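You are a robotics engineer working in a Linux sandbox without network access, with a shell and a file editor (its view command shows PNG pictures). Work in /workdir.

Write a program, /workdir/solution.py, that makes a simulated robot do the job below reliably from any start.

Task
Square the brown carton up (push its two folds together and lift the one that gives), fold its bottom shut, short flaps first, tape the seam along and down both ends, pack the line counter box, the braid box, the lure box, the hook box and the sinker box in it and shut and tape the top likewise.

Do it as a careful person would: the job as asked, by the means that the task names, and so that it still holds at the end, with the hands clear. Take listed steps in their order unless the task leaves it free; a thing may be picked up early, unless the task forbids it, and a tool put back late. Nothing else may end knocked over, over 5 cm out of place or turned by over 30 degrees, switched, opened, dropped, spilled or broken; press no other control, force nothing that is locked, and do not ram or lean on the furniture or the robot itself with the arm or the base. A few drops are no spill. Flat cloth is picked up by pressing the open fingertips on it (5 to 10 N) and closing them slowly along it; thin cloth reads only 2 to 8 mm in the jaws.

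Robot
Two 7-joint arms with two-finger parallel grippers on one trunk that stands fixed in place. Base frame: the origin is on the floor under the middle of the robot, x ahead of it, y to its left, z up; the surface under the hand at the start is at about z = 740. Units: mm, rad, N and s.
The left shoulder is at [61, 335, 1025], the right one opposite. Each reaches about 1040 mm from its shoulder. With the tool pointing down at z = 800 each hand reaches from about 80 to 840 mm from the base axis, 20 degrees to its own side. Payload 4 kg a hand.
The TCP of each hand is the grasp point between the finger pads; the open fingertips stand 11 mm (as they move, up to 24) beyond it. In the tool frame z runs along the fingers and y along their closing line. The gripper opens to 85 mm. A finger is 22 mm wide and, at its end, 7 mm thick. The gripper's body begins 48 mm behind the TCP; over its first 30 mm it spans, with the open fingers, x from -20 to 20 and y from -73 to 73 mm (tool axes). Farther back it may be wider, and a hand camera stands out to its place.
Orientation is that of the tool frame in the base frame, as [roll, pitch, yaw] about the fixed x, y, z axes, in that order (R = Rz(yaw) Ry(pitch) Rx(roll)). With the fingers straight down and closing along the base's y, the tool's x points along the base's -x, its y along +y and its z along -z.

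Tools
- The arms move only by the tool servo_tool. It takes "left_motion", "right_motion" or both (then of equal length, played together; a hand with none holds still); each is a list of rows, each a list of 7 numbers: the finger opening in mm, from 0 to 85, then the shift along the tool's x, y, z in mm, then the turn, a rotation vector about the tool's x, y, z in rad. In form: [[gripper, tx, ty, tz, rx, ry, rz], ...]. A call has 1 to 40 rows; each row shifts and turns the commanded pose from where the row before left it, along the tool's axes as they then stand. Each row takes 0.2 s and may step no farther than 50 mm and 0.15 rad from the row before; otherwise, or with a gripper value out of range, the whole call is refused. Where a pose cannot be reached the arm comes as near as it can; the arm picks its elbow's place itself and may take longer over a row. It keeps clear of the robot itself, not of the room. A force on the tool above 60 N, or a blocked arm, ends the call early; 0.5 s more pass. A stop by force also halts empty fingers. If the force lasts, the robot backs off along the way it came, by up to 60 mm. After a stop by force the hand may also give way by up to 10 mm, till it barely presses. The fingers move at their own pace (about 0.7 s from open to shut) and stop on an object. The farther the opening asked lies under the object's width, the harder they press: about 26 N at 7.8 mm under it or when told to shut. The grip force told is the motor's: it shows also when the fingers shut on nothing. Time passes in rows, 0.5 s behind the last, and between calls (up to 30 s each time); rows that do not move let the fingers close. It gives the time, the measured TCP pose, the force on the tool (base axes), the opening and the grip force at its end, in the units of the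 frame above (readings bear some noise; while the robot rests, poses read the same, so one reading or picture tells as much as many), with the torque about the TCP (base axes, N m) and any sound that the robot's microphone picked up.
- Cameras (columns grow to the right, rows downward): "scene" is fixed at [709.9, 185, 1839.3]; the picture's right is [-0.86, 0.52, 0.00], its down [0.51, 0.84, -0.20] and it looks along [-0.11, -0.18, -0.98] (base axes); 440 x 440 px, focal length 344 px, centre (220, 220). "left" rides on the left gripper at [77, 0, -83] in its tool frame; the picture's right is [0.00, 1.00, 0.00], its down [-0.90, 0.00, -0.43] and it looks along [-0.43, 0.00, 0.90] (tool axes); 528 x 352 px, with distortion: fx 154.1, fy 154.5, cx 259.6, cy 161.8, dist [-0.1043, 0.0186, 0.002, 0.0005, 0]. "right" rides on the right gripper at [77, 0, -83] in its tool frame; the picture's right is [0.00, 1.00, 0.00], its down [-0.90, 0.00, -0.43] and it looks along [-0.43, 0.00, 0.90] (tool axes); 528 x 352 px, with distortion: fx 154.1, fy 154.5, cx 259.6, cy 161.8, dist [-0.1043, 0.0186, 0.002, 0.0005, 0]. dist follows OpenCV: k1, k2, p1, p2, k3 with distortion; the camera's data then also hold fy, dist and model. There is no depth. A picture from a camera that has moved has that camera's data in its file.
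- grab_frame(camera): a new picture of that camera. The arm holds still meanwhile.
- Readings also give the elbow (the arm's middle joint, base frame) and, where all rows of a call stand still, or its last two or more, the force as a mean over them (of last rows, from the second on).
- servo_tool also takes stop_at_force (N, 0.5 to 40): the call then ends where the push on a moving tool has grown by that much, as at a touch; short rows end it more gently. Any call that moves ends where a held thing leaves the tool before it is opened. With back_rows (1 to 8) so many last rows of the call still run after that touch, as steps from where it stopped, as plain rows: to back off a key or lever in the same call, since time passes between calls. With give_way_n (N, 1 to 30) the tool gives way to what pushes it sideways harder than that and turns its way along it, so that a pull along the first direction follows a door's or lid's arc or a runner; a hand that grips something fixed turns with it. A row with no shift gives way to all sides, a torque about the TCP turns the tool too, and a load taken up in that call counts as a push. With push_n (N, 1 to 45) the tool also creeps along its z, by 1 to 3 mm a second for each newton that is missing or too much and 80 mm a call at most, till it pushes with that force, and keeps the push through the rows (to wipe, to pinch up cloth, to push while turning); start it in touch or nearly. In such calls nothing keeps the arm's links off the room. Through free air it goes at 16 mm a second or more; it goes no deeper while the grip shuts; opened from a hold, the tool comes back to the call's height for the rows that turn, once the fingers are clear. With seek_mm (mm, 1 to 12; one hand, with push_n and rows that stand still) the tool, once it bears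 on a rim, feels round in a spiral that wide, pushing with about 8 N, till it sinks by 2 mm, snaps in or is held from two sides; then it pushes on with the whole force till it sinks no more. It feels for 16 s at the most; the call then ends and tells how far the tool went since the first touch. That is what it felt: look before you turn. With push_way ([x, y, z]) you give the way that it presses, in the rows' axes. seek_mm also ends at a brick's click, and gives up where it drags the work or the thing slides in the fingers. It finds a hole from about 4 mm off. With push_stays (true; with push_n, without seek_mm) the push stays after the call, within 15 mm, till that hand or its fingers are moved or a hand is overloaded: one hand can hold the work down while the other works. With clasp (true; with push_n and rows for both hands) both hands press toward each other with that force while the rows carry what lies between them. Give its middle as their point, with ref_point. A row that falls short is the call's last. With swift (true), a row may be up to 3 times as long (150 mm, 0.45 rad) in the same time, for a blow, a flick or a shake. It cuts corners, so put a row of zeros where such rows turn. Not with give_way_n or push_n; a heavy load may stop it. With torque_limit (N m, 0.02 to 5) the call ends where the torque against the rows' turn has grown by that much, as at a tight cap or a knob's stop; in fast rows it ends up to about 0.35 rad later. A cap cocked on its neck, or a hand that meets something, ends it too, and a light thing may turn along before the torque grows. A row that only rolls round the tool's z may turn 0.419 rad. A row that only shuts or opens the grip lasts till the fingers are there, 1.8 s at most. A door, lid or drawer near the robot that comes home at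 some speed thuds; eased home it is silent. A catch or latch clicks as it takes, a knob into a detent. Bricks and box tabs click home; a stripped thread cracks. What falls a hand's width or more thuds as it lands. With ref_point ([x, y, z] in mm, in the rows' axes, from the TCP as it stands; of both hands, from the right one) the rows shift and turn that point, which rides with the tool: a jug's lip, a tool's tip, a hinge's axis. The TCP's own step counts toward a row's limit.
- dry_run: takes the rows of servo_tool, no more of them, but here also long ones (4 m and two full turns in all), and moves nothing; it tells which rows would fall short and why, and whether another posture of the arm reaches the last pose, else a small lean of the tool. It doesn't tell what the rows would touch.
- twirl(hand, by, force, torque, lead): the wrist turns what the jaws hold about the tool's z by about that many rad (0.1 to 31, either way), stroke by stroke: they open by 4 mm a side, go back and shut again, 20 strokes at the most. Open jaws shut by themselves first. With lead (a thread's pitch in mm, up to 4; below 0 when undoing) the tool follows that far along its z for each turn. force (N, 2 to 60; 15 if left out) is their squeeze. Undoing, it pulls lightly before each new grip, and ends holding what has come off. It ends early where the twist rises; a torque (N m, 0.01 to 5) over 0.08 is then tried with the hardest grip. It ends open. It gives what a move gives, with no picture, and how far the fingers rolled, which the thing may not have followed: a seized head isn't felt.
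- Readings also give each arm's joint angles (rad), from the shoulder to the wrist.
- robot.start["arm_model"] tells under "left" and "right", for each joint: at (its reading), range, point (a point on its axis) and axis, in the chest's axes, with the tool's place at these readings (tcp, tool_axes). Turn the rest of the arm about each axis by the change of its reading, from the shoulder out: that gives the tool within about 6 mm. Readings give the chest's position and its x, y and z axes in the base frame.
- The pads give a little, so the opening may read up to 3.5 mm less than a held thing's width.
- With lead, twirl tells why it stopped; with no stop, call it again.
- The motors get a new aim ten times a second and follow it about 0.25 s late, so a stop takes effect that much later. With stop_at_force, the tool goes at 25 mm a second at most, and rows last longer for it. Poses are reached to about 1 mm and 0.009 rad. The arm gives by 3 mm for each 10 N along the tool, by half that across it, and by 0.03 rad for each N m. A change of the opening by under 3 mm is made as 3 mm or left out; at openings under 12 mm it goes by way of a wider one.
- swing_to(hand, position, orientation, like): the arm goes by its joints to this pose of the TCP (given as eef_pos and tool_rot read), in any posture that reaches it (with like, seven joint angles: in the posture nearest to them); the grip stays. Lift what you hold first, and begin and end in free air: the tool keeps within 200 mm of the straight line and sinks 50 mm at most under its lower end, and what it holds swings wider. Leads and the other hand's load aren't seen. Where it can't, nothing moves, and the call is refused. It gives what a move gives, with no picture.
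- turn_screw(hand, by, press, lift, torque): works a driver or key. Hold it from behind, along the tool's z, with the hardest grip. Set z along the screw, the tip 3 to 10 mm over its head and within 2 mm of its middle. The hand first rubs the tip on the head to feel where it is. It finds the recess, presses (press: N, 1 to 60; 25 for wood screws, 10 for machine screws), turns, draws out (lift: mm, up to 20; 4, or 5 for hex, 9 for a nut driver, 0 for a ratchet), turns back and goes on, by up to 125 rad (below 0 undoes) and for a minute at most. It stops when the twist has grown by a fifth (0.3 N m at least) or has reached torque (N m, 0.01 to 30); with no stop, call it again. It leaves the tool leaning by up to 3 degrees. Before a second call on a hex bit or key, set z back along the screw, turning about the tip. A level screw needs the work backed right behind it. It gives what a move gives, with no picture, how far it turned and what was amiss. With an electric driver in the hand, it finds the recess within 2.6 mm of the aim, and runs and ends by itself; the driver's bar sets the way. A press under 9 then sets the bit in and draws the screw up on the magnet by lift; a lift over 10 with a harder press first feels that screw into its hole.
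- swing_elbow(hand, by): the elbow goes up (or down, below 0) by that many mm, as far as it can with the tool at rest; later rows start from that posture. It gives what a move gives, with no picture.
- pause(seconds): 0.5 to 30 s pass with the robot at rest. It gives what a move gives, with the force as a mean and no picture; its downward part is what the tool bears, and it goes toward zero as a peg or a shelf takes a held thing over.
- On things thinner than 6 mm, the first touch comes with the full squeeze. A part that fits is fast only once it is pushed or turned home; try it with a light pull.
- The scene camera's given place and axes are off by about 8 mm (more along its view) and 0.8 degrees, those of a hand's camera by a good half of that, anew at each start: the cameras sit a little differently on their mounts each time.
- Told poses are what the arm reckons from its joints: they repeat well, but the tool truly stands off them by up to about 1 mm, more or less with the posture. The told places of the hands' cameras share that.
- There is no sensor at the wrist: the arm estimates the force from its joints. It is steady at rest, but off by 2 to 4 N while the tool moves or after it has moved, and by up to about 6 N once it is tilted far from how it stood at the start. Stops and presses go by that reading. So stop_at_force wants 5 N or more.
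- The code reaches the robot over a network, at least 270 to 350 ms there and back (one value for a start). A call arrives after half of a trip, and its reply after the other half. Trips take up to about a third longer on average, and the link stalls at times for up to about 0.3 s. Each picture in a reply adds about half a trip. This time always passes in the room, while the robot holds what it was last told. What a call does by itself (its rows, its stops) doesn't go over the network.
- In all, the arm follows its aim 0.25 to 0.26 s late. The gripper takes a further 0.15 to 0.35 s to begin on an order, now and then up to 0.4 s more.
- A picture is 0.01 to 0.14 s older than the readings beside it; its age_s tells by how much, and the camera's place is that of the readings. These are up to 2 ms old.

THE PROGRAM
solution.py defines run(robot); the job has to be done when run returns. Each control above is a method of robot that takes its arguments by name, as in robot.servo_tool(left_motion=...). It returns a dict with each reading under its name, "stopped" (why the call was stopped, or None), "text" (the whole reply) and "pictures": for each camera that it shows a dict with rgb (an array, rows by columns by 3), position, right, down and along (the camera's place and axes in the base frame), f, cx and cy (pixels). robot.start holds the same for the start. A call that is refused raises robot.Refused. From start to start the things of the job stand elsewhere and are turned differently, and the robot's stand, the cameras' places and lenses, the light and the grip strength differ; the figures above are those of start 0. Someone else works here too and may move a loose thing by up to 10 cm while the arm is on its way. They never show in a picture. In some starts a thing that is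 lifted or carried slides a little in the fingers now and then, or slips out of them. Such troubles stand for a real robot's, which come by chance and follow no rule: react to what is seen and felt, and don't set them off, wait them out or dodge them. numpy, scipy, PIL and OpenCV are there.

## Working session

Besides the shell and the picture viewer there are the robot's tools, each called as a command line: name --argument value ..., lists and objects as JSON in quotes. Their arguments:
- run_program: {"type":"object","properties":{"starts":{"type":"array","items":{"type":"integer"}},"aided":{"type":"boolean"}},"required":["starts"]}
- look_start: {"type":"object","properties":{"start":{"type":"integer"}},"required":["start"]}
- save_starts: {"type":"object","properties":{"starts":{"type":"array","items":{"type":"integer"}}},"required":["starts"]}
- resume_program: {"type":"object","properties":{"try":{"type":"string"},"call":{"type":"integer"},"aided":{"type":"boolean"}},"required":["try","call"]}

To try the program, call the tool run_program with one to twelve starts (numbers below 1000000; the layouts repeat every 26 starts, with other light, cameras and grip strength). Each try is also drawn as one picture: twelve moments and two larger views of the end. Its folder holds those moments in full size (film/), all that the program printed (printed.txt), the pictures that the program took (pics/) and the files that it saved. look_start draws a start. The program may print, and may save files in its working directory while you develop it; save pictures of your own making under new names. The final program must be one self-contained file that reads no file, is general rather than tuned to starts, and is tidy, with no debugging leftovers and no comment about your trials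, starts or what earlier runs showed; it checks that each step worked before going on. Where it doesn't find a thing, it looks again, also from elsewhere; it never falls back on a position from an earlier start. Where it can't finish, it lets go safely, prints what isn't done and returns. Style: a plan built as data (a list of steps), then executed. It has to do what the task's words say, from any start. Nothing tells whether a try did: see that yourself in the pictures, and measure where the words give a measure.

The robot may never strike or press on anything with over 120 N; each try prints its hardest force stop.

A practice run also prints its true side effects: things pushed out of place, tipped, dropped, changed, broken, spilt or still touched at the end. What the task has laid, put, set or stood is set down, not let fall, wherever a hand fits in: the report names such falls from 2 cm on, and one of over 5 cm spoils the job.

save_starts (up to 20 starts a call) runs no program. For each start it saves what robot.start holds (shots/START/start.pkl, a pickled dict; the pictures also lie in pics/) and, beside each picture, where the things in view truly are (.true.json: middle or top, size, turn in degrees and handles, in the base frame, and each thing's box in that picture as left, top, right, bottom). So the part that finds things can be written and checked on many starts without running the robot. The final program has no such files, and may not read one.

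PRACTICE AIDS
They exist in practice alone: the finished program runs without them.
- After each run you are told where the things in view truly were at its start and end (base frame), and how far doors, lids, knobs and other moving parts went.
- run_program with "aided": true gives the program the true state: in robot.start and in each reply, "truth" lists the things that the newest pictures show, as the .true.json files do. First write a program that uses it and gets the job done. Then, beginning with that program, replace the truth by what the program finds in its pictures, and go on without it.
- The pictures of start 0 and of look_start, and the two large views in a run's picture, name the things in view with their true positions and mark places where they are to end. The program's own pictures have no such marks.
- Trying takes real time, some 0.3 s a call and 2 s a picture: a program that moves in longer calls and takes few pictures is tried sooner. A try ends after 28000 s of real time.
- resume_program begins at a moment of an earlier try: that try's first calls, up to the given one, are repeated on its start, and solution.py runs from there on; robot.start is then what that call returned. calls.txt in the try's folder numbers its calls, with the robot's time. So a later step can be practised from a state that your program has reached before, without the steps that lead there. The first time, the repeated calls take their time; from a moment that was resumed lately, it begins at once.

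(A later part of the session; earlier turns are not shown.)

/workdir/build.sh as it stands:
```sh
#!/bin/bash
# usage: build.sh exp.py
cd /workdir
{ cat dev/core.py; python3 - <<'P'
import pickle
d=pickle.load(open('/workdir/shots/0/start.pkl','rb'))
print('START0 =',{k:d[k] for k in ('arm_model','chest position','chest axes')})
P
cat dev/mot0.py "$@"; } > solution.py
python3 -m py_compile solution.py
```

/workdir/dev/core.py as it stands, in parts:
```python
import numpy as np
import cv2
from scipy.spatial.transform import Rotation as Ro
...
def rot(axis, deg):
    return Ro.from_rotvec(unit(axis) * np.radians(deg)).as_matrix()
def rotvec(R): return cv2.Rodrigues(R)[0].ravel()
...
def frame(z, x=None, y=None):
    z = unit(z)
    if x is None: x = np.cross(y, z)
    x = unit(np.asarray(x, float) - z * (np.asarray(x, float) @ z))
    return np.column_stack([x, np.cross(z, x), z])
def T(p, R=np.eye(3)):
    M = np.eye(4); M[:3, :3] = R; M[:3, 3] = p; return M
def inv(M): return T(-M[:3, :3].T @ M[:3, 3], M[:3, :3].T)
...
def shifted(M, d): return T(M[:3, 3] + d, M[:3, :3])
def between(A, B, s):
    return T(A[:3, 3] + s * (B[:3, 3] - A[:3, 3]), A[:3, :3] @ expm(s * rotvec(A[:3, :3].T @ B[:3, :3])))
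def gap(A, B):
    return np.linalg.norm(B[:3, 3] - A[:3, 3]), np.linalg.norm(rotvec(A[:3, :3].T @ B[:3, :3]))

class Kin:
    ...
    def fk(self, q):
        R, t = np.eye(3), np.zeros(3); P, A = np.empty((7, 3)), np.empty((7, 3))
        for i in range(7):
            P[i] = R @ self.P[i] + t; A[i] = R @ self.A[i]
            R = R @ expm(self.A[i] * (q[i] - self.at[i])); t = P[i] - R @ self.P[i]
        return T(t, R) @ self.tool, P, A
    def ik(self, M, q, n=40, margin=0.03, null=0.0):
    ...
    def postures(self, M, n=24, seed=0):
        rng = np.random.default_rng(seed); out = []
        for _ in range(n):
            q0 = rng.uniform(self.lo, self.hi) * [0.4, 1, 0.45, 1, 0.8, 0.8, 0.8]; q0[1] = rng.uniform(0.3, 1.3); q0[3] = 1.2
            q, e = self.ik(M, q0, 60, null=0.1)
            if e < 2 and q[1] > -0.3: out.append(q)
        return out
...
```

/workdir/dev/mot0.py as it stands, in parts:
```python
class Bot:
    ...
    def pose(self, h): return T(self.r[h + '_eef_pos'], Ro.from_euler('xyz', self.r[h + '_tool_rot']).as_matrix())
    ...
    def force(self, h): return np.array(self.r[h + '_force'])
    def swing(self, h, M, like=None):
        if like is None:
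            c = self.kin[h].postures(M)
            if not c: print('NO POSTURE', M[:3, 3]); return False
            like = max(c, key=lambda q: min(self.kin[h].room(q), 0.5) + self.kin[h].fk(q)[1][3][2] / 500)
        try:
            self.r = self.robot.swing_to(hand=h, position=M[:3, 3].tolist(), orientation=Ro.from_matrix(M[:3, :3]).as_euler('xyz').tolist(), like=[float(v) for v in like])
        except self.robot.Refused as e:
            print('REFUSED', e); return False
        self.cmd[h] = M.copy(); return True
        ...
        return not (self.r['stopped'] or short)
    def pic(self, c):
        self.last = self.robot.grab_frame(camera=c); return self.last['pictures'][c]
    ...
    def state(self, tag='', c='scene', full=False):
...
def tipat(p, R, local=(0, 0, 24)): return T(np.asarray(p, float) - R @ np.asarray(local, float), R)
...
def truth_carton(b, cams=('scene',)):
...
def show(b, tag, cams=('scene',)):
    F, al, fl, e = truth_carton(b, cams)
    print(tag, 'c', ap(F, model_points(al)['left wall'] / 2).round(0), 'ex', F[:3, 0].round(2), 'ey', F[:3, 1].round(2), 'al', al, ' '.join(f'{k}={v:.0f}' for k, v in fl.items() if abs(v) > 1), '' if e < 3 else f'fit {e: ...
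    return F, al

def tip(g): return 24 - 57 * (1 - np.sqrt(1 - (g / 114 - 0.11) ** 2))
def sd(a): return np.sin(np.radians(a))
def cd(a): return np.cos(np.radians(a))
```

```bash
cd /workdir
python3 - <<'P'
s=open('dev/mot0.py').read()
i=s.index('    def swing('); j=s.index('    def pic(')
new='''    def swing(self, h, path, like=None):
        path = path if isinstance(path, list) else [path]; M = path[0]
        if like is None:
            score, like = self.kin[h].best(path, self.q(h))
            if score < 0: print('POOR POSTURE', h, M[:3, 3].round(0), round(score, 2))
            if like is None: return False
        try:
            self.r = self.robot.swing_to(hand=h, position=M[:3, 3].tolist(), orientation=Ro.from_matrix(M[:3, :3]).as_euler('xyz').tolist(), like=[float(v) for v in like])
        except self.robot.Refused as e:
            print('REFUSED', e); return False
        if self.r['stopped']: print('SWING', self.r['stopped']); self.cmd[h] = self.pose(h); return False
        self.cmd[h] = M.copy(); return True
    def go(self, left=None, right=None, v=30, w=0.12, gl=None, gr=None, hold=0, tag='', **kw):
        way = {h: (p if isinstance(p, list) else [p]) for h, p in (('left', left), ('right', right)) if p is not None}
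        n = max([len(p) for p in way.values()] + [1])
        for h, g in (('left', gl), ('right', gr)):
            if g is not None:
                self.grip[h] = g; way.setdefault(h, [self.cmd[h]])
        way = {h: p + [p[-1]] * (n - len(p)) for h, p in way.items()}
        dense = {h: [self.cmd[h]] for h in way}
        for k in range(n):
            m = int(max(1, *[np.ceil(max(g[0] / v, g[1] / w) - 1e-6) for g in [gap(dense[h][-1], way[h][k]) for h in way]]))
            for h in way:
                A = dense[h][-1]; dense[h] += [between(A, way[h][k], (i + 1) / m) for i in range(m)]
        todo = {h: dense[h][1:] + [dense[h][-1]] * hold for h in way}
        while True:
            rows = {}
            for h in way:
                ps = [self.cmd[h]] + todo[h][:40]
                rows[h + '_motion'] = [[float(x) for x in (self.grip[h], *D[:3, 3], *rotvec(D[:3, :3]))] for D in (inv(A) @ B for A, B in zip(ps, ps[1:]))]
            self.r = self.robot.servo_tool(**rows, **kw)
            short = [k[:5] + str(self.r[k]) for k in self.r if 'reach' in k]; stop = self.r['stopped']
            done = len(ps) - 1
            for h in way: self.cmd[h] = self.pose(h) if stop or short or 'push_n' in kw or 'give_way_n' in kw else todo[h][done - 1]
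            if stop and 'left the tool' in stop and not short:
                done = max(0, int(re.search(r'row (\\d+)', stop).group(1)) - 1); print('(lt)', end='')
                todo = {h: [between(self.cmd[h], todo[h][done], s) for s in (0.34, 0.67)] + todo[h][done:] for h in way}; continue
            todo = {h: p[done:] for h, p in todo.items()}
            if stop or short or not todo[h]: break
        if tag or short or stop:
            print(tag, 't', self.r['time_s'], (stop or '')[:70], short or '', *[f"{h[0]}: p {self.pose(h)[:3,3].round(0)} e {(self.pose(h)[:3,3]-dense[h][-1][:3,3]).round(1)} F {self.force(h)} g {self.r[h+'_grip_width']}" for h in way], [self.r[k] for k in self.r if 'sound' in k or 'hear' in k] or '')
        return not (stop or short)
'''
open('dev/mot0.py','w').write(s[:i]+new+s[j:])
c=open('dev/core.py').read()
c=c.replace('import numpy as np\n','import re\nimport numpy as np\n')
c+='''    def follow(self, path, q):
        """Least room to the joints' ends along a path; below 0 where it is out of reach."""
        worst, A = 1.0, path[0]
        for B in path:
            d, a = gap(A, B); n = int(max(1, np.ceil(max(d / 80, a / 0.35))))
            for i in range(n):
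                q, e = self.ik(between(A, B, (i + 1) / n), q, 14)
                if e > 2: return -e / 300, q
                worst = min(worst, self.room(q))
            A = B
        return worst, q
    def best(self, path, now):
        out = (-9, None)
        for q in self.postures(path[0], 16):
            room = self.follow(path, q)[0]
            score = room if room < 0 else min(room, 0.4) + max(0, self.fk(q)[1][3][2] - 900) / 800 + 0.1 / (1 + np.abs(q - now).max())
            if score > out[0]: out = (score, q)
        return out
'''
open('dev/core.py','w').write(c)
P
cat > dev/e9.py <<'E'
def run(robot):
    b=Bot(robot)
    F,al=show(b,'start'); C=F@T((-150,0,-4))
    def near(x,z,lean=0,y=0): return C@tipat((x,y,z),rot(Y,-lean)@frame(-Z,x=X),(11,0,20))
    def far(x,z,lean=0): return C@tipat((x,0,z),rot(Y,lean)@frame(-Z,x=X),(-11,0,20))
    def fr(s): print(s,*[f"{h[0]} F {(C[:3,:3].T@b.r[h+'_force']).round(0)}" for h in ('left','right')],end=' ')
    b.go(gl=50,gr=50,hold=2)
    b.swing('left',[far(385,150),far(378,3),far(230,6,18)]); b.swing('right',[near(-8,150),near(-6,3)])
    b.go(left=far(378,3),right=near(-6,3))
    b.go(left=far(366,3),right=near(10,3),v=4)
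    b.go(left=far(366,23),right=near(12,23),v=4)
    b.go(left=far(354,23),right=near(24,23),v=2,hold=2); fr('pop'); show(b,'pop')
    def arc(A): b.go(left=[far(10+224+150*cd(a),6,max(0,a-65)) for a in A],right=[near(8,150*sd(a)-6) for a in A],v=8,hold=2)
    arc([25,35,45,55]); fr('55'); show(b,'55')
    arc([45,30,15,5]); F,al=show(b,'rest')
    arc([25,35,45,55,65,75,85]); fr('85'); show(b,'85')
    b.go(left=[far(250,6,15),far(400,6,0)],right=near(8,120),v=10); b.go(right=near(-30,200))
    F,al=show(b,'rest'); C=F@T((-150,0,-4))
    g,ph=55,25
    R=frame((sd(ph),0,-cd(ph)),x=-Y)
    sgn=np.sign(R[0,1])
    def cage(a,depth=0,back=0):
        z=8+150*sd(a)-g*sd(ph)-depth
        x=150-4/sd(a)-(z-4)/np.tan(np.radians(a)) if a>90-ph else 147-150*cd(a)+(4+150*sd(a)-z)*np.tan(np.radians(ph))
        return C@tipat((x-back,0,z),R,(0,-sgn*g/2,tip(g)))
    b.go(gr=g,right=cage(al,-60,15)); b.go(right=cage(al,-3,10),left=far(376,6))
    sh=lambda a: 150*(cd(al)-cd(a))
    A=list(np.linspace(al,88,8))
    b.go(right=[cage(a,-3,sh(a)) for a in A],left=[far(374-sh(a),6,max(0,a-68)) for a in A],v=8,hold=2); fr('c88'); F,al=show(b,'')
    b.go(right=[cage(88,6,sh(88))],v=3,hold=2); fr('press'); F,al=show(b,''); C=F@T((-150,0,-4))
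    b.go(left=[far(390,6,20),far(470,20,5),far(500,200)],hold=2); fr('off'); show(b,'')
    b.go(right=[cage(95,5),cage(100,4),cage(110,2)],v=6,hold=2); fr('c110'); show(b,'')
    b.go(right=[cage(a,-4) for a in (100,90,80,70,60,50)],v=10); F,al=show(b,'rest')
    b.go(right=cage(60,-80)); F,al=show(b,'rest')
E
./build.sh dev/e9.py
```

```text
(no output)
```

run_program --starts '[3]' --aided true

```text
start 3: the program ran to its end; ended at 87 s after 32 calls; force stops 1, the hardest at 64 N; side effects: pc hooks on the floor; pc sinkers on the floor; picture: runs/013_start3/film.png
truly, at the start (base frame, mm): line counter box middle [485.0, -221.0, 760.0], turned -37.0 degrees; brown carton inside top [535.0, 264.0, 818.0], turned -135.0 degrees; braid box middle [423.0, -109.0, 758.0], turned -115.0 degrees; lure box middle [678.0, -30.0, 754.0], turned -95.0 degrees; hook box middle [344.0, -64.0, 752.0], turned -113.0 degrees; sinker box middle [293.0, 20.0, 754.0], turned -136.0 degrees; brown carton left bottom flap middle [532.0, 317.0, 748.0], turned to 0.0 degrees (shut 90.0, open 0.0); brown carton front bottom flap middle [504.0, 295.0, 742.0], turned to 0.0 degrees (shut 90.0, open 0.0); brown carton left wall middle [592.0, 257.0, 748.0], turned to 2.0 degrees (shut 90.0, open 0.0); brown carton back top flap middle [523.0, 63.0, 751.0], turned to 0.0 degrees (shut 90.0, open 0.0); brown carton back wall middle [460.0, 126.0, 751.0], turned to 178.0 degrees (shut 90.0, open 0.0); brown carton left top flap middle [651.0, 196.0, 748.0], turned to 0.0 degrees (shut 90.0, open 0.0); brown carton back bottom flap middle [398.0, 189.0, 751.0], turned to 0.0 degrees (shut 90.0, open 0.0); brown carton front top flap middle [629.0, 169.0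, 742.0], turned to 0.0 degrees (shut 90.0, open 0.0)
truly, at the end (base frame, mm): brown carton middle [376.0, 50.0, 742.0], turned -134.0 degrees; line counter box middle [485.0, -221.0, 760.0], turned -37.0 degrees; brown carton inside top [344.0, 81.0, 818.0], turned -134.0 degrees; braid box middle [394.0, -187.0, 758.0], turned -77.0 degrees; lure box middle [678.0, -30.0, 754.0], turned -95.0 degrees; hook box middle [441.0, -245.0, 12.0], turned 177.0 degrees; sinker box middle [184.0, -110.0, 14.0], turned -111.0 degrees; brown carton left wall middle [454.0, 130.0, 819.0], turned to 90.0 degrees (shut 90.0, open 0.0); brown carton left top flap middle [515.0, 71.0, 819.0], turned to -0.2 degrees (shut 90.0, open 0.0); brown carton left bottom flap middle [393.0, 189.0, 819.0], turned to 0.2 degrees (shut 90.0, open 0.0); brown carton right wall middle [298.0, -30.0, 819.0], turned to 90.0 degrees (shut 90.0, open 0.0); brown carton right bottom flap middle [237.0, 28.0, 818.0], turned to -1.0 degrees (shut 90.0, open 0.0); brown carton right top flap middle [359.0, -90.0, 818.0], turned to -0.4 degrees (shut 90.0, open 0.0); brown carton back wall middle [376.0, 50.0, 895.0], turned to 90.0 degrees (shut 90.0, open 0.0); brown carton front top flap middle [440.0, -12.0, 742.0], turned to 0.9 degrees (shut 90.0, open 0.0); brown carton front bottom flap middle [312.0, 112.0, 742.0], turned to 1.0 degrees (shut 90.0, open 0.0)
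truly, parts that move: brown carton left bottom flap turns from 90 (shut) to 0 (open) degrees: 0 at the start, 0 to 0.2 on the way, 0.2 at the end; brown carton front bottom flap turns from 90 (shut) to 0 (open) degrees: 0 at the start, 0 to 1.2 on the way, 1 at the end; brown carton left wall turns from 90 (shut) to 0 (open) degrees: 2 at the start, 2 to 135 on the way, 90 at the end; brown carton back top flap turns from 90 (shut) to 0 (open) degrees: 0 at the start, 0 to 0.3 on the way, 0.3 at the end; brown carton back wall turns from 90 (shut) to 0 (open) degrees: 178 at the start, 45 to 178 on the way, 90 at the end; brown carton left top flap turns from 90 (shut) to 0 (open) degrees: 0 at the start, -0.2 to 0 on the way, -0.2 at the end; brown carton back bottom flap turns from 90 (shut) to 0 (open) degrees: 0 at the start, -0.2 to 0 on the way, -0.1 at the end; brown carton front top flap turns from 90 (shut) to 0 (open) degrees: 0 at the start, 0 to 1 on the way, 0.9 at the end
start c [514. 179. 746.] ex [ 0.71  0.7  -0.  ] ey [-0.7   0.71  0.  ] al 2.0  
pop l F [22. -1.  1.] r F [-24.  -1.  -0.] pop c [516. 184. 766.] ex [0.7  0.7  0.11] ey [-0.71  0.71  0.  ] al 13.7  
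55 l F [ 4. -2. -0.] r F [-4.  0. -1.] 55 c [499. 165. 804.] ex [0.71 0.71 0.02] ey [-0.71  0.71  0.  ] al 52.5  
rest c [519. 184. 763.] ex [0.71 0.7  0.  ] ey [-0.7   0.71 -0.  ] al 15.4  
85 l F [ 2. -1.  5.] r F [-0.  0. -2.] 85 c [431.  96. 770.] ex [ 0.7   0.71 -0.  ] ey [-0.71  0.7  -0.02] al 19.0 rt=1 
rest c [431.  96. 770.] ex [ 0.7   0.71 -0.  ] ey [-0.71  0.7  -0.02] al 19.0 rt=1 
c88 l F [ 9. -1.  0.] r F [-5. -1.  4.]  c [383.  48. 827.] ex [ 0.7   0.71 -0.08] ey [-0.71  0.7  -0.  ] al 77.6 rt=1 
press l F [28. -3. -2.] r F [-30.   2.  17.]  c [400.  73. 835.] ex [0.68 0.69 0.25] ey [-0.71  0.7   0.  ] al 135.0 fb=1 
 t 71.3 stopped in row 4 (right hand): the force on the tool passed its limit   l: p [482. 155. 811.] e [ -24.8  -25.1 -231. ] F [ 2.3  1.  -2.9] g 50.3 
off l F [ 2. -1. -3.] r F [-3.  1.  2.]  c [390.  64. 861.] ex [0.63 0.64 0.43] ey [-0.71  0.7   0.  ] al 135.0 fb=1 
c110 l F [-2. -2. -0.] r F [-2. -0. -1.]  c [376.  50. 819.] ex [0.69 0.72 0.  ] ey [-0.72  0.69  0.  ] al 90.0  
 t 85.0  ['rightrow 7 (row 7: joint 4 at its end (1 is at the shoulder); short by 8.0 mm and 0.0 rad)'] r: p [240. -82. 936.] e [15.9 23.4 86.2] F [ 1.1 -0.7 -0.5] g 54.8 
rest c [376.  50. 819.] ex [0.69 0.72 0.  ] ey [-0.72  0.69  0.  ] al 90.0  
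 t 86.6  ['rightrow 1 (row 1: joint 4 at its end (1 is at the shoulder); short by 21.0 mm and 0.052 rad)'] r: p [240. -81. 936.] e [41.1 49.2  1.5] F [ 1.1 -0.6 -0.5] g 54.8 
rest c [376.  50. 819.] ex [0.69 0.72 0.  ] ey [-0.72  0.69  0.  ] al 90.0
```

View /workdir/runs/013_start3/film.png

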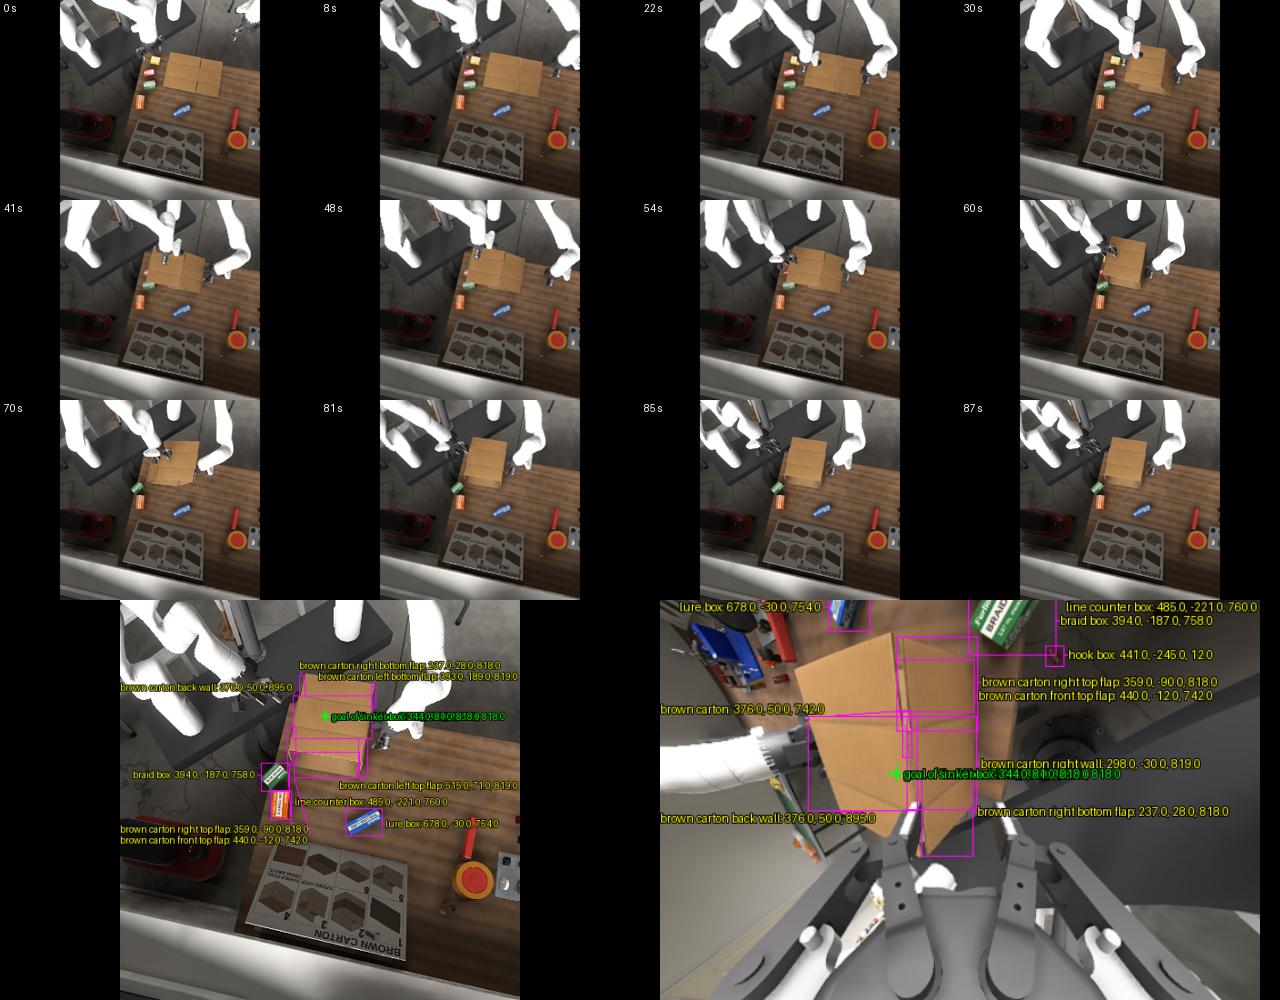

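```bash
cd /workdir && cat runs/013_start3/calls.txt | tr '\n' ';'
```

```text
1 0.2 s grab_frame;2 2.0 s servo_tool;3 8.5 s swing_to;4 16.6 s swing_to;5 18.6 s servo_tool;6 20.2 s servo_tool;7 22.3 s servo_tool;8 24.8 s servo_tool;9 25.2 s grab_frame;10 29.4 s servo_tool;11 29.8 s grab_frame;12 34.6 s servo_tool;13 34.9 s grab_frame;14 41.4 s servo_tool;15 41.7 s grab_frame;16 46.4 s servo_tool;17 47.9 s servo_tool;18 48.2 s grab_frame;19 52.0 s servo_tool;20 54.1 s servo_tool;21 60.0 s servo_tool;22 60.3 s grab_frame;23 69.1 s servo_tool;24 69.5 s grab_frame;25 71.3 s servo_tool;26 71.7 s grab_frame;27 81.4 s servo_tool;28 81.8 s grab_frame;29 85.0 s servo_tool;30 85.4 s grab_frame;31 86.6 s servo_tool;32 87.0 s grab_frame;
```

```bash
cd /workdir
cat > dev/sq.py <<'E'
def square(b,top=137):
    F,al=show(b,'start'); C=F@T((-150,0,-4))
    def near(x,z,lean=0,y=0): return C@tipat((x,y,z),rot(Y,-lean)@frame(-Z,x=X),(11,0,20))
    def far(x,z,lean=0): return C@tipat((x,0,z),rot(Y,lean)@frame(-Z,x=X),(-11,0,20))
    def fr(s): print(s,*[f"{h[0]} F {(C[:3,:3].T@b.r[h+'_force']).round(0)}" for h in ('left','right')],end=' ')
    b.go(gl=50,gr=50,hold=2)
    b.swing('left',[far(385,150),far(378,3),far(230,6,18)]); b.swing('right',[near(-8,150),near(-6,3)])
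    b.go(left=far(378,3),right=near(-6,3))
    b.go(left=far(366,3),right=near(10,3),v=4)
    b.go(left=far(366,23),right=near(12,23),v=4)
    b.go(left=far(354,23),right=near(24,23),v=2,hold=2); fr('pop'); show(b,'pop')
    def arc(A): b.go(left=[far(10+224+150*cd(a),6,max(0,a-62)) for a in A],right=[near(8,150*sd(a)-8) for a in A],v=8,hold=2)
    arc([25,35,45,55,65,78]); fr('78'); show(b,'78')
    arc([60,45,35,25]); b.go(right=[near(0,70),near(0,160)])
    F,al=show(b,'rest'); C=F@T((-150,0,-4))
    g,ph=55,25
    R=frame((sd(ph),0,-cd(ph)),x=-Y)
    sgn=np.sign(R[0,1])
    def cage(a,depth=0,back=0):
        z=8+150*sd(a)-g*sd(ph)-depth
        x=150-4/sd(a)-(z-4)/np.tan(np.radians(a)) if a>90-ph else 147-150*cd(a)+(4+150*sd(a)-z)*np.tan(np.radians(ph))
        return C@tipat((x-back,0,z),R,(0,-sgn*g/2,tip(g)))
    b.go(gr=g,right=cage(al,-60,15)); b.go(right=cage(al,-3,10),left=far(376,6))
    sh=lambda a: 150*(cd(al)-cd(a))
    A=list(np.linspace(al,90,8))
    b.go(right=[cage(a,-1,sh(a)) for a in A],left=[far(372-sh(a),6,max(0,a-68)) for a in A],v=8,hold=2); fr('c90'); show(b,'')
    b.go(right=[cage(90,6,sh(90))],v=3,hold=2); fr('press'); F,a1=show(b,''); C=F@T((-150,0,-4))
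    b.go(left=[far(390,6,22),far(470,20,5),far(500,200)],hold=2); fr('off'); show(b,'')
    b.go(right=[cage(95,5),cage(100,4),cage(110,2),cage(120,1),cage(top,1)],v=6,hold=2); fr('top'); show(b,'')
    b.go(right=[cage(a,-4) for a in (120,110,100,90)]+[cage(90,-10,10),cage(90,-80,20)],v=10)
    return show(b,'rest')
E
cat > dev/e10.py <<'E'
def run(robot):
    b=Bot(robot)
    F,al=square(b)
    K=F@T((110,0,75))
    R=frame(-Y,x=X)
    b.go(gl=50,hold=1)
    H=T((0,92,77),R)
    W=T((600,110,740+128),rot(Z,85)@rot(X,90))
    path=[K@shifted(H,(0,100,40)),K@H,shifted(K@H,(0,0,100)),shifted(between(K,W,0.5),(0,0,90))@H,shifted(W@H,(0,0,40)),W@H]
    b.swing('left',path)
    b.go(left=[K@shifted(H,(0,70,0)),K@H],hold=1); b.go(gl=0,hold=4,tag='pinch')
    b.go(left=path[2],v=15,hold=2); show(b,'up')
    b.go(left=[shifted(between(K,W,s),(0,0,90-50*s))@H for s in (0.25,0.5,0.75,1)],v=20,w=0.08,hold=2); show(b,'hang')
    b.go(left=shifted(W@H,(0,0,0)),v=6,hold=2,tag='down'); show(b,'down')
    b.go(gl=40,hold=4); b.go(left=shifted(W@H,(0,0,100))); show(b,'stand')
    b.state('end',full=True)
E
./build.sh dev/sq.py dev/e10.py
```

```text
(no output)
```

run_program --starts '[4]' --aided true

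```text
start 4: the program ran to its end; ended at 101 s after 39 calls; force stops 0; side effects: none; picture: runs/014_start4/film.png
truly, at the start (base frame, mm): line counter box middle [513.0, -251.0, 760.0], turned 64.0 degrees; brown carton inside top [619.0, 230.0, 818.0], turned -135.0 degrees; braid box middle [497.0, -80.0, 758.0], turned -42.0 degrees; lure box middle [428.0, -128.0, 754.0], turned 106.0 degrees; hook box middle [606.0, -115.0, 752.0], turned -115.0 degrees; sinker box middle [336.0, 93.0, 754.0], turned 129.0 degrees; brown carton left bottom flap middle [615.0, 283.0, 748.0], turned to 0.0 degrees (shut 90.0, open 0.0); brown carton front bottom flap middle [588.0, 261.0, 742.0], turned to 0.0 degrees (shut 90.0, open 0.0); brown carton back bottom flap middle [482.0, 155.0, 751.0], turned to 0.0 degrees (shut 90.0, open 0.0); brown carton left wall middle [675.0, 223.0, 748.0], turned to 2.0 degrees (shut 90.0, open 0.0); brown carton back wall middle [545.0, 92.0, 751.0], turned to 178.0 degrees (shut 90.0, open 0.0); brown carton left top flap middle [735.0, 163.0, 748.0], turned to 0.0 degrees (shut 90.0, open 0.0); brown carton front top flap middle [713.0, 135.0, 742.0], turned to 0.0 degrees (shut 90.0, open 0.0); brown carton back top flap middle [607.0, 29.0, 751.0], turned to 0.0 degrees (shut 90.0, open 0.0)
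truly, at the end (base frame, mm): line counter box middle [513.0, -251.0, 760.0], turned 64.0 degrees; brown carton inside top [545.0, 91.0, 818.0], turned -130.0 degrees; braid box middle [496.0, -84.0, 758.0], turned -40.0 degrees; lure box middle [428.0, -128.0, 754.0], turned 106.0 degrees; hook box middle [612.0, -126.0, 752.0], turned -130.0 degrees; sinker box middle [333.0, 89.0, 754.0], turned 123.0 degrees; brown carton back bottom flap middle [452.0, 47.0, 863.0], turned to 0.0 degrees (shut 90.0, open 0.0); brown carton back wall middle [520.0, -9.0, 863.0], turned to 128.4 degrees (shut 90.0, open 0.0); brown carton back top flap middle [589.0, -66.0, 863.0], turned to 0.0 degrees (shut 90.0, open 0.0); brown carton right bottom flap middle [414.0, -5.0, 802.0], turned to 1.2 degrees (shut 90.0, open 0.0); brown carton right wall middle [479.0, -59.0, 801.0], turned to 51.6 degrees (shut 90.0, open 0.0); brown carton right top flap middle [544.0, -113.0, 801.0], turned to -0.0 degrees (shut 90.0, open 0.0); brown carton left bottom flap middle [555.0, 166.0, 803.0], turned to 1.3 degrees (shut 90.0, open 0.0); brown carton left wall middle [621.0, 112.0, 804.0], turned to 51.6 degrees (shut 90.0, open 0.0); brown carton left top flap middle [686.0, 58.0, 804.0], turned to -0.0 degrees (shut 90.0, open 0.0); brown carton front bottom flap middle [511.0, 119.0, 742.0], turned to 0.1 degrees (shut 90.0, open 0.0)
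truly, parts that move: brown carton left bottom flap turns from 90 (shut) to 0 (open) degrees: 0 at the start, 0 to 1.3 on the way, 1.3 at the end; brown carton front bottom flap turns from 90 (shut) to 0 (open) degrees: 0 at the start, 0 to 0.1 on the way, 0.1 at the end; brown carton back bottom flap turns from 90 (shut) to 0 (open) degrees: 0 at the start, 0 to 0 on the way, 0 at the end; brown carton left wall turns from 90 (shut) to 0 (open) degrees: 2 at the start, 2 to 135 on the way, 51.6 at the end; brown carton back wall turns from 90 (shut) to 0 (open) degrees: 178 at the start, 45 to 178 on the way, 128.4 at the end; brown carton left top flap turns from 90 (shut) to 0 (open) degrees: 0 at the start, 0 to 0 on the way, -0 at the end; brown carton front top flap turns from 90 (shut) to 0 (open) degrees: 0 at the start, 0 to 0.3 on the way, 0.3 at the end; brown carton back top flap turns from 90 (shut) to 0 (open) degrees: 0 at the start, 0 to 0 on the way, 0 at the end
0.7  -0.  ] al 13.7  
78 l F [ 3. -1.  3.] r F [-4.  1. -1.] 78 c [563. 112. 820.] ex [0.71 0.71 0.02] ey [-0.71  0.71  0.  ] al 78.7  
rest c [598. 147. 777.] ex [ 0.7   0.71 -0.  ] ey [-0.71  0.7   0.  ] al 26.1  
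c90 l F [ 5. -0.  4.] r F [-2.  0. -0.]  c [550.  98. 820.] ex [ 0.71  0.71 -0.01] ey [-0.71  0.71 -0.  ] al 88.6  
press l F [ 5. -1.  4.] r F [-2. -1.  6.]  c [550.  99. 819.] ex [0.71 0.71 0.  ] ey [-0.71  0.71  0.  ] al 90.0  
off l F [2. 0. 2.] r F [-2. -1.  5.]  c [550.  99. 819.] ex [0.71 0.71 0.  ] ey [-0.71  0.71  0.  ] al 90.1  
top l F [2. 0. 2.] r F [-4.  0.  6.]  c [588. 138. 796.] ex [ 0.71  0.71 -0.  ] ey [-0.71  0.71  0.  ] al 135.0  
rest c [549.  99. 818.] ex [0.71 0.71 0.  ] ey [-0.71  0.71  0.  ] al 81.0  
POOR POSTURE left [422. 243. 936.] -9
pinch t 79.4   l: p [491. 171. 895.] e [-0.8 -1.  -0.7] F [ 0.4 -1.   0.7] g 0.0 
 t 81.2  ['left row 5 (row 5: joint 4 at its end (1 is at the shoulder); short by 15.0 mm and 0.0 rad)'] l: p [493. 171. 953.] e [  0.9  -0.6 -43. ] F [-0.6 -1.5  2. ] g 0.0 
up c [550.  27. 802.] ex [0.64 0.77 0.  ] ey [-0.77  0.64 -0.  ] al 51.599999999999994 lb=1 
 t 82.8  ['left row 1 (row 1: joint 4 at its end (1 is at the shoulder); short by 9.0 mm and 0.052 rad)'] l: p [496. 171. 954.] e [-180.8   67.9  -45.8] F [ 1.9 -0.6  2.9] g 0.0 
hang c [550.  27. 802.] ex [0.64 0.77 0.  ] ey [-0.77  0.64 -0.  ] al 51.599999999999994 lb=1 
down t 91.2   l: p [676. 102. 960.] e [-0.9 -0.8 -0.5] F [-1.1  0.9  1.4] g 0.0 
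down c [550.  27. 802.] ex [0.64 0.77 0.  ] ey [-0.77  0.64 -0.  ] al 51.599999999999994 lb=1 
stand c [550.  27. 802.] ex [0.64 0.77 0.  ] ey [-0.77  0.64 -0.  ] al 51.599999999999994 lb=1 
end bbf=0 btf=0 bw=128 fbf=0 ftf=0 lbf=1 ltf=-0 lw=52 rtf=-0 in [545.0, 91.0, 818.0] -130.0
    back bottom flap [452.0, 47.0, 863.0] [481.0, 23.0, 863.0] [-0.64, -0.77, 0.0]
    back top flap [589.0, -66.0, 863.0] [559.0, -42.0, 863.0] [0.64, 0.77, 0.0]
    back wall [520.0, -9.0, 863.0] [450.0, -94.0, 861.0] [-0.77, 0.64, 0.0]
    front bottom flap [511.0, 119.0, 742.0] [541.0, 95.0, 742.0] [0.64, 0.77, 0.0]
    front top flap [648.0, 6.0, 742.0] [619.0, 30.0, 742.0] [-0.64, -0.77, 0.0]
    left bottom flap [555.0, 166.0, 803.0] [585.0, 142.0, 804.0] [-0.4, -0.48, 0.78]
    left top flap [686.0, 58.0, 804.0] [657.0, 83.0, 804.0] [0.4, 0.48, -0.78]
    left wall [621.0, 112.0, 804.0] [590.0, 76.0, 861.0] [-0.77, 0.64, 0.0]
    right top flap [544.0, -113.0, 801.0] [515.0, -89.0, 801.0] [-0.4, -0.48, 0.78]
```

```bash
cd /workdir && cat runs/014_start4/calls.txt | tr '\n' ';'; cat > dev/e11.py <<'E'
def run(robot):
    b=Bot(robot); b.grip['right']=55
    F,al=show(b,'start'); C=F@T((-150,0,-4))
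    g,ph=55,25
    R=frame((sd(ph),0,-cd(ph)),x=-Y)
    sgn=np.sign(R[0,1])
    def cage(a,depth=0,back=0):
        z=8+150*sd(a)-g*sd(ph)-depth
        x=150-4/sd(a)-(z-4)/np.tan(np.radians(a)) if a>90-ph else 147-150*cd(a)+(4+150*sd(a)-z)*np.tan(np.radians(ph))
        return C@tipat((x-back,0,z),R,(0,-sgn*g/2,tip(g)))
    def al():
        return truth_carton(b)[1]
    b.go(right=[cage(90,-10,0),cage(90,-15,30),cage(90,-60,110)],v=20)
    for k in range(5):
        print(b.r['time_s'],al(),end='; '); b.r=robot.pause(seconds=2)
    show(b,'')
E
./build.sh dev/e11.py
```

```text
1 0.2 s grab_frame;2 2.4 s servo_tool;3 12.6 s swing_to;4 20.4 s swing_to;5 22.2 s servo_tool;6 23.9 s servo_tool;7 25.9 s servo_tool;8 28.4 s servo_tool;9 28.7 s grab_frame;10 34.3 s servo_tool;11 34.7 s grab_frame;12 39.1 s servo_tool;13 40.7 s servo_tool;14 41.1 s grab_frame;15 44.9 s servo_tool;16 46.3 s servo_tool;17 52.2 s servo_tool;18 52.5 s grab_frame;19 54.5 s servo_tool;20 54.8 s grab_frame;21 58.4 s servo_tool;22 58.8 s grab_frame;23 64.0 s servo_tool;24 64.3 s grab_frame;25 69.9 s servo_tool;26 70.2 s grab_frame;27 71.6 s servo_tool;28 76.8 s servo_tool;29 79.4 s servo_tool;30 81.2 s servo_tool;31 81.6 s grab_frame;32 82.8 s servo_tool;33 83.2 s grab_frame;34 91.2 s servo_tool;35 91.5 s grab_frame;36 94.2 s servo_tool;37 99.6 s servo_tool;38 99.9 s grab_frame;39 100.5 s grab_frame;
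```

resume_program --try "runs/014_start4" --call 21 --aided true

```text
start 4: the program ran to its end; ended at 79 s after 13 calls; force stops 0; side effects: none; picture: runs/015_start4/film.png
truly, at the start (base frame, mm): line counter box middle [513.0, -251.0, 760.0], turned 64.0 degrees; brown carton inside top [619.0, 230.0, 818.0], turned -135.0 degrees; braid box middle [497.0, -80.0, 758.0], turned -42.0 degrees; lure box middle [428.0, -128.0, 754.0], turned 106.0 degrees; hook box middle [606.0, -115.0, 752.0], turned -115.0 degrees; sinker box middle [336.0, 93.0, 754.0], turned 129.0 degrees; brown carton left bottom flap middle [615.0, 283.0, 748.0], turned to 0.0 degrees (shut 90.0, open 0.0); brown carton front bottom flap middle [588.0, 261.0, 742.0], turned to 0.0 degrees (shut 90.0, open 0.0); brown carton back bottom flap middle [482.0, 155.0, 751.0], turned to 0.0 degrees (shut 90.0, open 0.0); brown carton left wall middle [675.0, 223.0, 748.0], turned to 2.0 degrees (shut 90.0, open 0.0); brown carton back wall middle [545.0, 92.0, 751.0], turned to 178.0 degrees (shut 90.0, open 0.0); brown carton left top flap middle [735.0, 163.0, 748.0], turned to 0.0 degrees (shut 90.0, open 0.0); brown carton front top flap middle [713.0, 135.0, 742.0], turned to 0.0 degrees (shut 90.0, open 0.0); brown carton back top flap middle [607.0, 29.0, 751.0], turned to 0.0 degrees (shut 90.0, open 0.0)
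truly, at the end (base frame, mm): line counter box middle [513.0, -251.0, 760.0], turned 64.0 degrees; brown carton inside top [572.0, 185.0, 818.0], turned -135.0 degrees; braid box middle [497.0, -80.0, 758.0], turned -42.0 degrees; lure box middle [428.0, -128.0, 754.0], turned 106.0 degrees; hook box middle [606.0, -115.0, 752.0], turned -115.0 degrees; sinker box middle [336.0, 93.0, 754.0], turned 129.0 degrees; brown carton left wall middle [642.0, 192.0, 794.0], turned to 40.7 degrees (shut 90.0, open 0.0); brown carton right wall middle [484.0, 35.0, 791.0], turned to 40.7 degrees (shut 90.0, open 0.0); brown carton back wall middle [523.0, 73.0, 843.0], turned to 139.3 degrees (shut 90.0, open 0.0); brown carton left top flap middle [702.0, 132.0, 794.0], turned to -0.0 degrees (shut 90.0, open 0.0); brown carton right top flap middle [544.0, -25.0, 791.0], turned to -0.0 degrees (shut 90.0, open 0.0); brown carton left bottom flap middle [582.0, 252.0, 794.0], turned to -0.0 degrees (shut 90.0, open 0.0); brown carton right bottom flap middle [424.0, 95.0, 791.0], turned to -0.0 degrees (shut 90.0, open 0.0); brown carton back top flap middle [585.0, 10.0, 843.0], turned to 0.0 degrees (shut 90.0, open 0.0); brown carton back bottom flap middle [460.0, 136.0, 843.0], turned to -0.0 degrees (shut 90.0, open 0.0); brown carton front top flap middle [666.0, 90.0, 742.0], turned to 0.0 degrees (shut 90.0, open 0.0)
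truly, parts that move: brown carton left bottom flap turns from 90 (shut) to 0 (open) degrees: 0 at the start, 0 to 0 on the way, -0 at the end; brown carton front bottom flap turns from 90 (shut) to 0 (open) degrees: 0 at the start, 0 to 0.1 on the way, 0.1 at the end; brown carton back bottom flap turns from 90 (shut) to 0 (open) degrees: 0 at the start, 0 to 0 on the way, -0 at the end; brown carton left wall turns from 90 (shut) to 0 (open) degrees: 2 at the start, 2 to 90.1 on the way, 40.7 at the end; brown carton back wall turns from 90 (shut) to 0 (open) degrees: 178 at the start, 89.9 to 178 on the way, 139.3 at the end; brown carton left top flap turns from 90 (shut) to 0 (open) degrees: 0 at the start, 0 to 0 on the way, -0 at the end; brown carton front top flap turns from 90 (shut) to 0 (open) degrees: 0 at the start, 0 to 0 on the way, 0 at the end; brown carton back top flap turns from 90 (shut) to 0 (open) degrees: 0 at the start, 0 to 0 on the way, 0 at the end
start c [550.  99. 819.] ex [0.71 0.71 0.  ] ey [-0.71  0.71  0.  ] al 90.1  
61.4 40.7; 64.8 40.7; 68.1 40.7; 71.5 40.7; 74.8 40.7;  c [563. 113. 793.] ex [0.71 0.71 0.  ] ey [-0.71  0.71  0.  ] al 40.7
```

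```bash
cd /workdir && cat > dev/e11.py <<'E'
def run(robot):
    b=Bot(robot); b.grip['right']=55
    F,al=show(b,'start'); C=F@T((-150,0,-4))
    g,ph=55,25
    R=frame((sd(ph),0,-cd(ph)),x=-Y)
    sgn=np.sign(R[0,1])
    def cage(a,depth=0,back=0):
        z=8+150*sd(a)-g*sd(ph)-depth
        x=150-4/sd(a)-(z-4)/np.tan(np.radians(a)) if a>90-ph else 147-150*cd(a)+(4+150*sd(a)-z)*np.tan(np.radians(ph))
        return C@tipat((x-back,0,z),R,(0,-sgn*g/2,tip(g)))
    for wait in (0,3,6,12,25):
        b.go(right=[cage(90,5),cage(95,5),cage(100,4),cage(110,2),cage(120,1),cage(137,1)],v=8,hold=2)
        if wait: b.r=robot.pause(seconds=wait)
        f=(C[:3,:3].T@b.force('right')).round(1); a=truth_carton(b)[1]
        b.go(right=[cage(a,-4) for a in (120,110,100,90,80)]+[cage(80,-16,10)],v=10)
        F,al=show(b,f'wait {wait} {f} {a}'); C=F@T((-150,0,-4))
        b.go(right=[cage(al,-3),cage(al,5)],v=8)
    b.go(right=[cage(90,-10,10),cage(90,-80,20)])
E
./build.sh dev/e11.py
```

```text
(no output)
```

resume_program --try "runs/014_start4" --call 21 --aided true

```text
start 4: the program ran to its end; ended at 174 s after 32 calls; force stops 0; side effects: none; picture: runs/016_start4/film.png
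truly, at the start (base frame, mm): line counter box middle [513.0, -251.0, 760.0], turned 64.0 degrees; brown carton inside top [619.0, 230.0, 818.0], turned -135.0 degrees; braid box middle [497.0, -80.0, 758.0], turned -42.0 degrees; lure box middle [428.0, -128.0, 754.0], turned 106.0 degrees; hook box middle [606.0, -115.0, 752.0], turned -115.0 degrees; sinker box middle [336.0, 93.0, 754.0], turned 129.0 degrees; brown carton left bottom flap middle [615.0, 283.0, 748.0], turned to 0.0 degrees (shut 90.0, open 0.0); brown carton front bottom flap middle [588.0, 261.0, 742.0], turned to 0.0 degrees (shut 90.0, open 0.0); brown carton back bottom flap middle [482.0, 155.0, 751.0], turned to 0.0 degrees (shut 90.0, open 0.0); brown carton left wall middle [675.0, 223.0, 748.0], turned to 2.0 degrees (shut 90.0, open 0.0); brown carton back wall middle [545.0, 92.0, 751.0], turned to 178.0 degrees (shut 90.0, open 0.0); brown carton left top flap middle [735.0, 163.0, 748.0], turned to 0.0 degrees (shut 90.0, open 0.0); brown carton front top flap middle [713.0, 135.0, 742.0], turned to 0.0 degrees (shut 90.0, open 0.0); brown carton back top flap middle [607.0, 29.0, 751.0], turned to 0.0 degrees (shut 90.0, open 0.0)
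truly, at the end (base frame, mm): brown carton middle [553.0, 103.0, 742.0], turned -135.0 degrees; line counter box middle [513.0, -251.0, 760.0], turned 64.0 degrees; braid box middle [497.0, -80.0, 758.0], turned -42.0 degrees; lure box middle [428.0, -128.0, 754.0], turned 106.0 degrees; hook box middle [606.0, -115.0, 752.0], turned -115.0 degrees; sinker box middle [336.0, 93.0, 754.0], turned 129.0 degrees; brown carton back wall middle [554.0, 104.0, 895.0], turned to 89.7 degrees (shut 90.0, open 0.0); brown carton right wall middle [474.0, 24.0, 819.0], turned to 90.3 degrees (shut 90.0, open 0.0); brown carton back bottom flap middle [491.0, 167.0, 895.0], turned to 0.0 degrees (shut 90.0, open 0.0); brown carton back top flap middle [617.0, 41.0, 895.0], turned to 0.0 degrees (shut 90.0, open 0.0); brown carton right bottom flap middle [414.0, 85.0, 819.0], turned to -0.0 degrees (shut 90.0, open 0.0); brown carton right top flap middle [534.0, -36.0, 819.0], turned to -0.0 degrees (shut 90.0, open 0.0); brown carton left wall middle [633.0, 182.0, 819.0], turned to 90.3 degrees (shut 90.0, open 0.0); brown carton left top flap middle [693.0, 122.0, 819.0], turned to -0.0 degrees (shut 90.0, open 0.0); brown carton left bottom flap middle [573.0, 242.0, 819.0], turned to -0.0 degrees (shut 90.0, open 0.0); brown carton front bottom flap middle [491.0, 166.0, 742.0], turned to 0.1 degrees (shut 90.0, open 0.0)
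truly, parts that move: brown carton left bottom flap turns from 90 (shut) to 0 (open) degrees: 0 at the start, 0 to 0 on the way, -0 at the end; brown carton front bottom flap turns from 90 (shut) to 0 (open) degrees: 0 at the start, 0 to 0.1 on the way, 0.1 at the end; brown carton back bottom flap turns from 90 (shut) to 0 (open) degrees: 0 at the start, 0 to 0 on the way, 0 at the end; brown carton left wall turns from 90 (shut) to 0 (open) degrees: 2 at the start, 2 to 135 on the way, 90.3 at the end; brown carton back wall turns from 90 (shut) to 0 (open) degrees: 178 at the start, 45 to 178 on the way, 89.7 at the end; brown carton left top flap turns from 90 (shut) to 0 (open) degrees: 0 at the start, 0 to 0 on the way, -0 at the end; brown carton front top flap turns from 90 (shut) to 0 (open) degrees: 0 at the start, 0 to 0 on the way, 0 at the end; brown carton back top flap turns from 90 (shut) to 0 (open) degrees: 0 at the start, 0 to 0 on the way, 0 at the end
start c [550.  99. 819.] ex [0.71 0.71 0.  ] ey [-0.71  0.71  0.  ] al 90.1  
wait 0 [-5.8  0.4 10.7] 135.0 c [540.  91. 818.] ex [0.71 0.71 0.  ] ey [-0.71  0.71  0.  ] al 81.4  
wait 3 [-5.  -0.9 11.8] 135.0 c [541.  90. 818.] ex [ 0.71  0.71 -0.  ] ey [-0.71  0.71 -0.  ] al 82.4  
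wait 6 [-3.7 -0.7  9.4] 135.0 c [541.  91. 818.] ex [0.71 0.7  0.  ] ey [-0.7   0.71 -0.  ] al 85.7  
(lt)wait 12 [-3.9  0.  10.4] 135.0 c [553. 103. 818.] ex [0.71 0.7  0.  ] ey [-0.7   0.71 -0.  ] al 92.7  
wait 25 [-4.5 -1.4  8.1] 135.0 c [556. 106. 818.] ex [0.71 0.71 0.  ] ey [-0.71  0.71 -0.  ] al 92.7
```

```bash
cd /workdir
tail -3 runs/016_start4/calls.txt; cat > dev/e12.py <<'E'
def run(robot):
    b=Bot(robot)
    F,al=show(b,'start')
    K=F@T((110,0,75))
    b.go(right=shifted(b.cmd['right'],(-50,-150,60)),gl=50)
    R=frame((-sd(30),-cd(30),0),x=-X)
    H=T((0,103,77),R)
    W=T((600,110,740+128),rot(Z,85)@rot(X,90))
    path=[K@H@T((0,0,-90)),K@H,shifted(K@H,(0,0,100)),shifted(between(K,W,0.5),(0,0,90))@H,shifted(W@H,(0,0,40)),W@H]
    if not b.swing('left',[shifted(path[0],(0,60,100))]+path): return
    b.go(left=[shifted(path[0],(0,60,0))]+path[:2],hold=1); b.go(gl=0,hold=4,tag='pinch')
    b.go(left=shifted(K@H,(0,0,70)),v=15,hold=2); show(b,'up')
    b.go(left=[shifted(between(K,W,s),(0,0,90-60*s))@H for s in (0.25,0.5,0.75,1)],v=20,w=0.08,hold=2); show(b,'hang')
    b.go(left=shifted(W@H,(0,0,0)),v=6,hold=2,tag='down'); show(b,'down')
    b.go(gl=40,hold=4); b.go(left=W@H@T((0,0,-100))); show(b,'stand')
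    b.state('end',full=True)
E
./build.sh dev/e12.py
```

```text
51 169.0 s grab_frame
52 171.7 s servo_tool
53 173.3 s servo_tool
```

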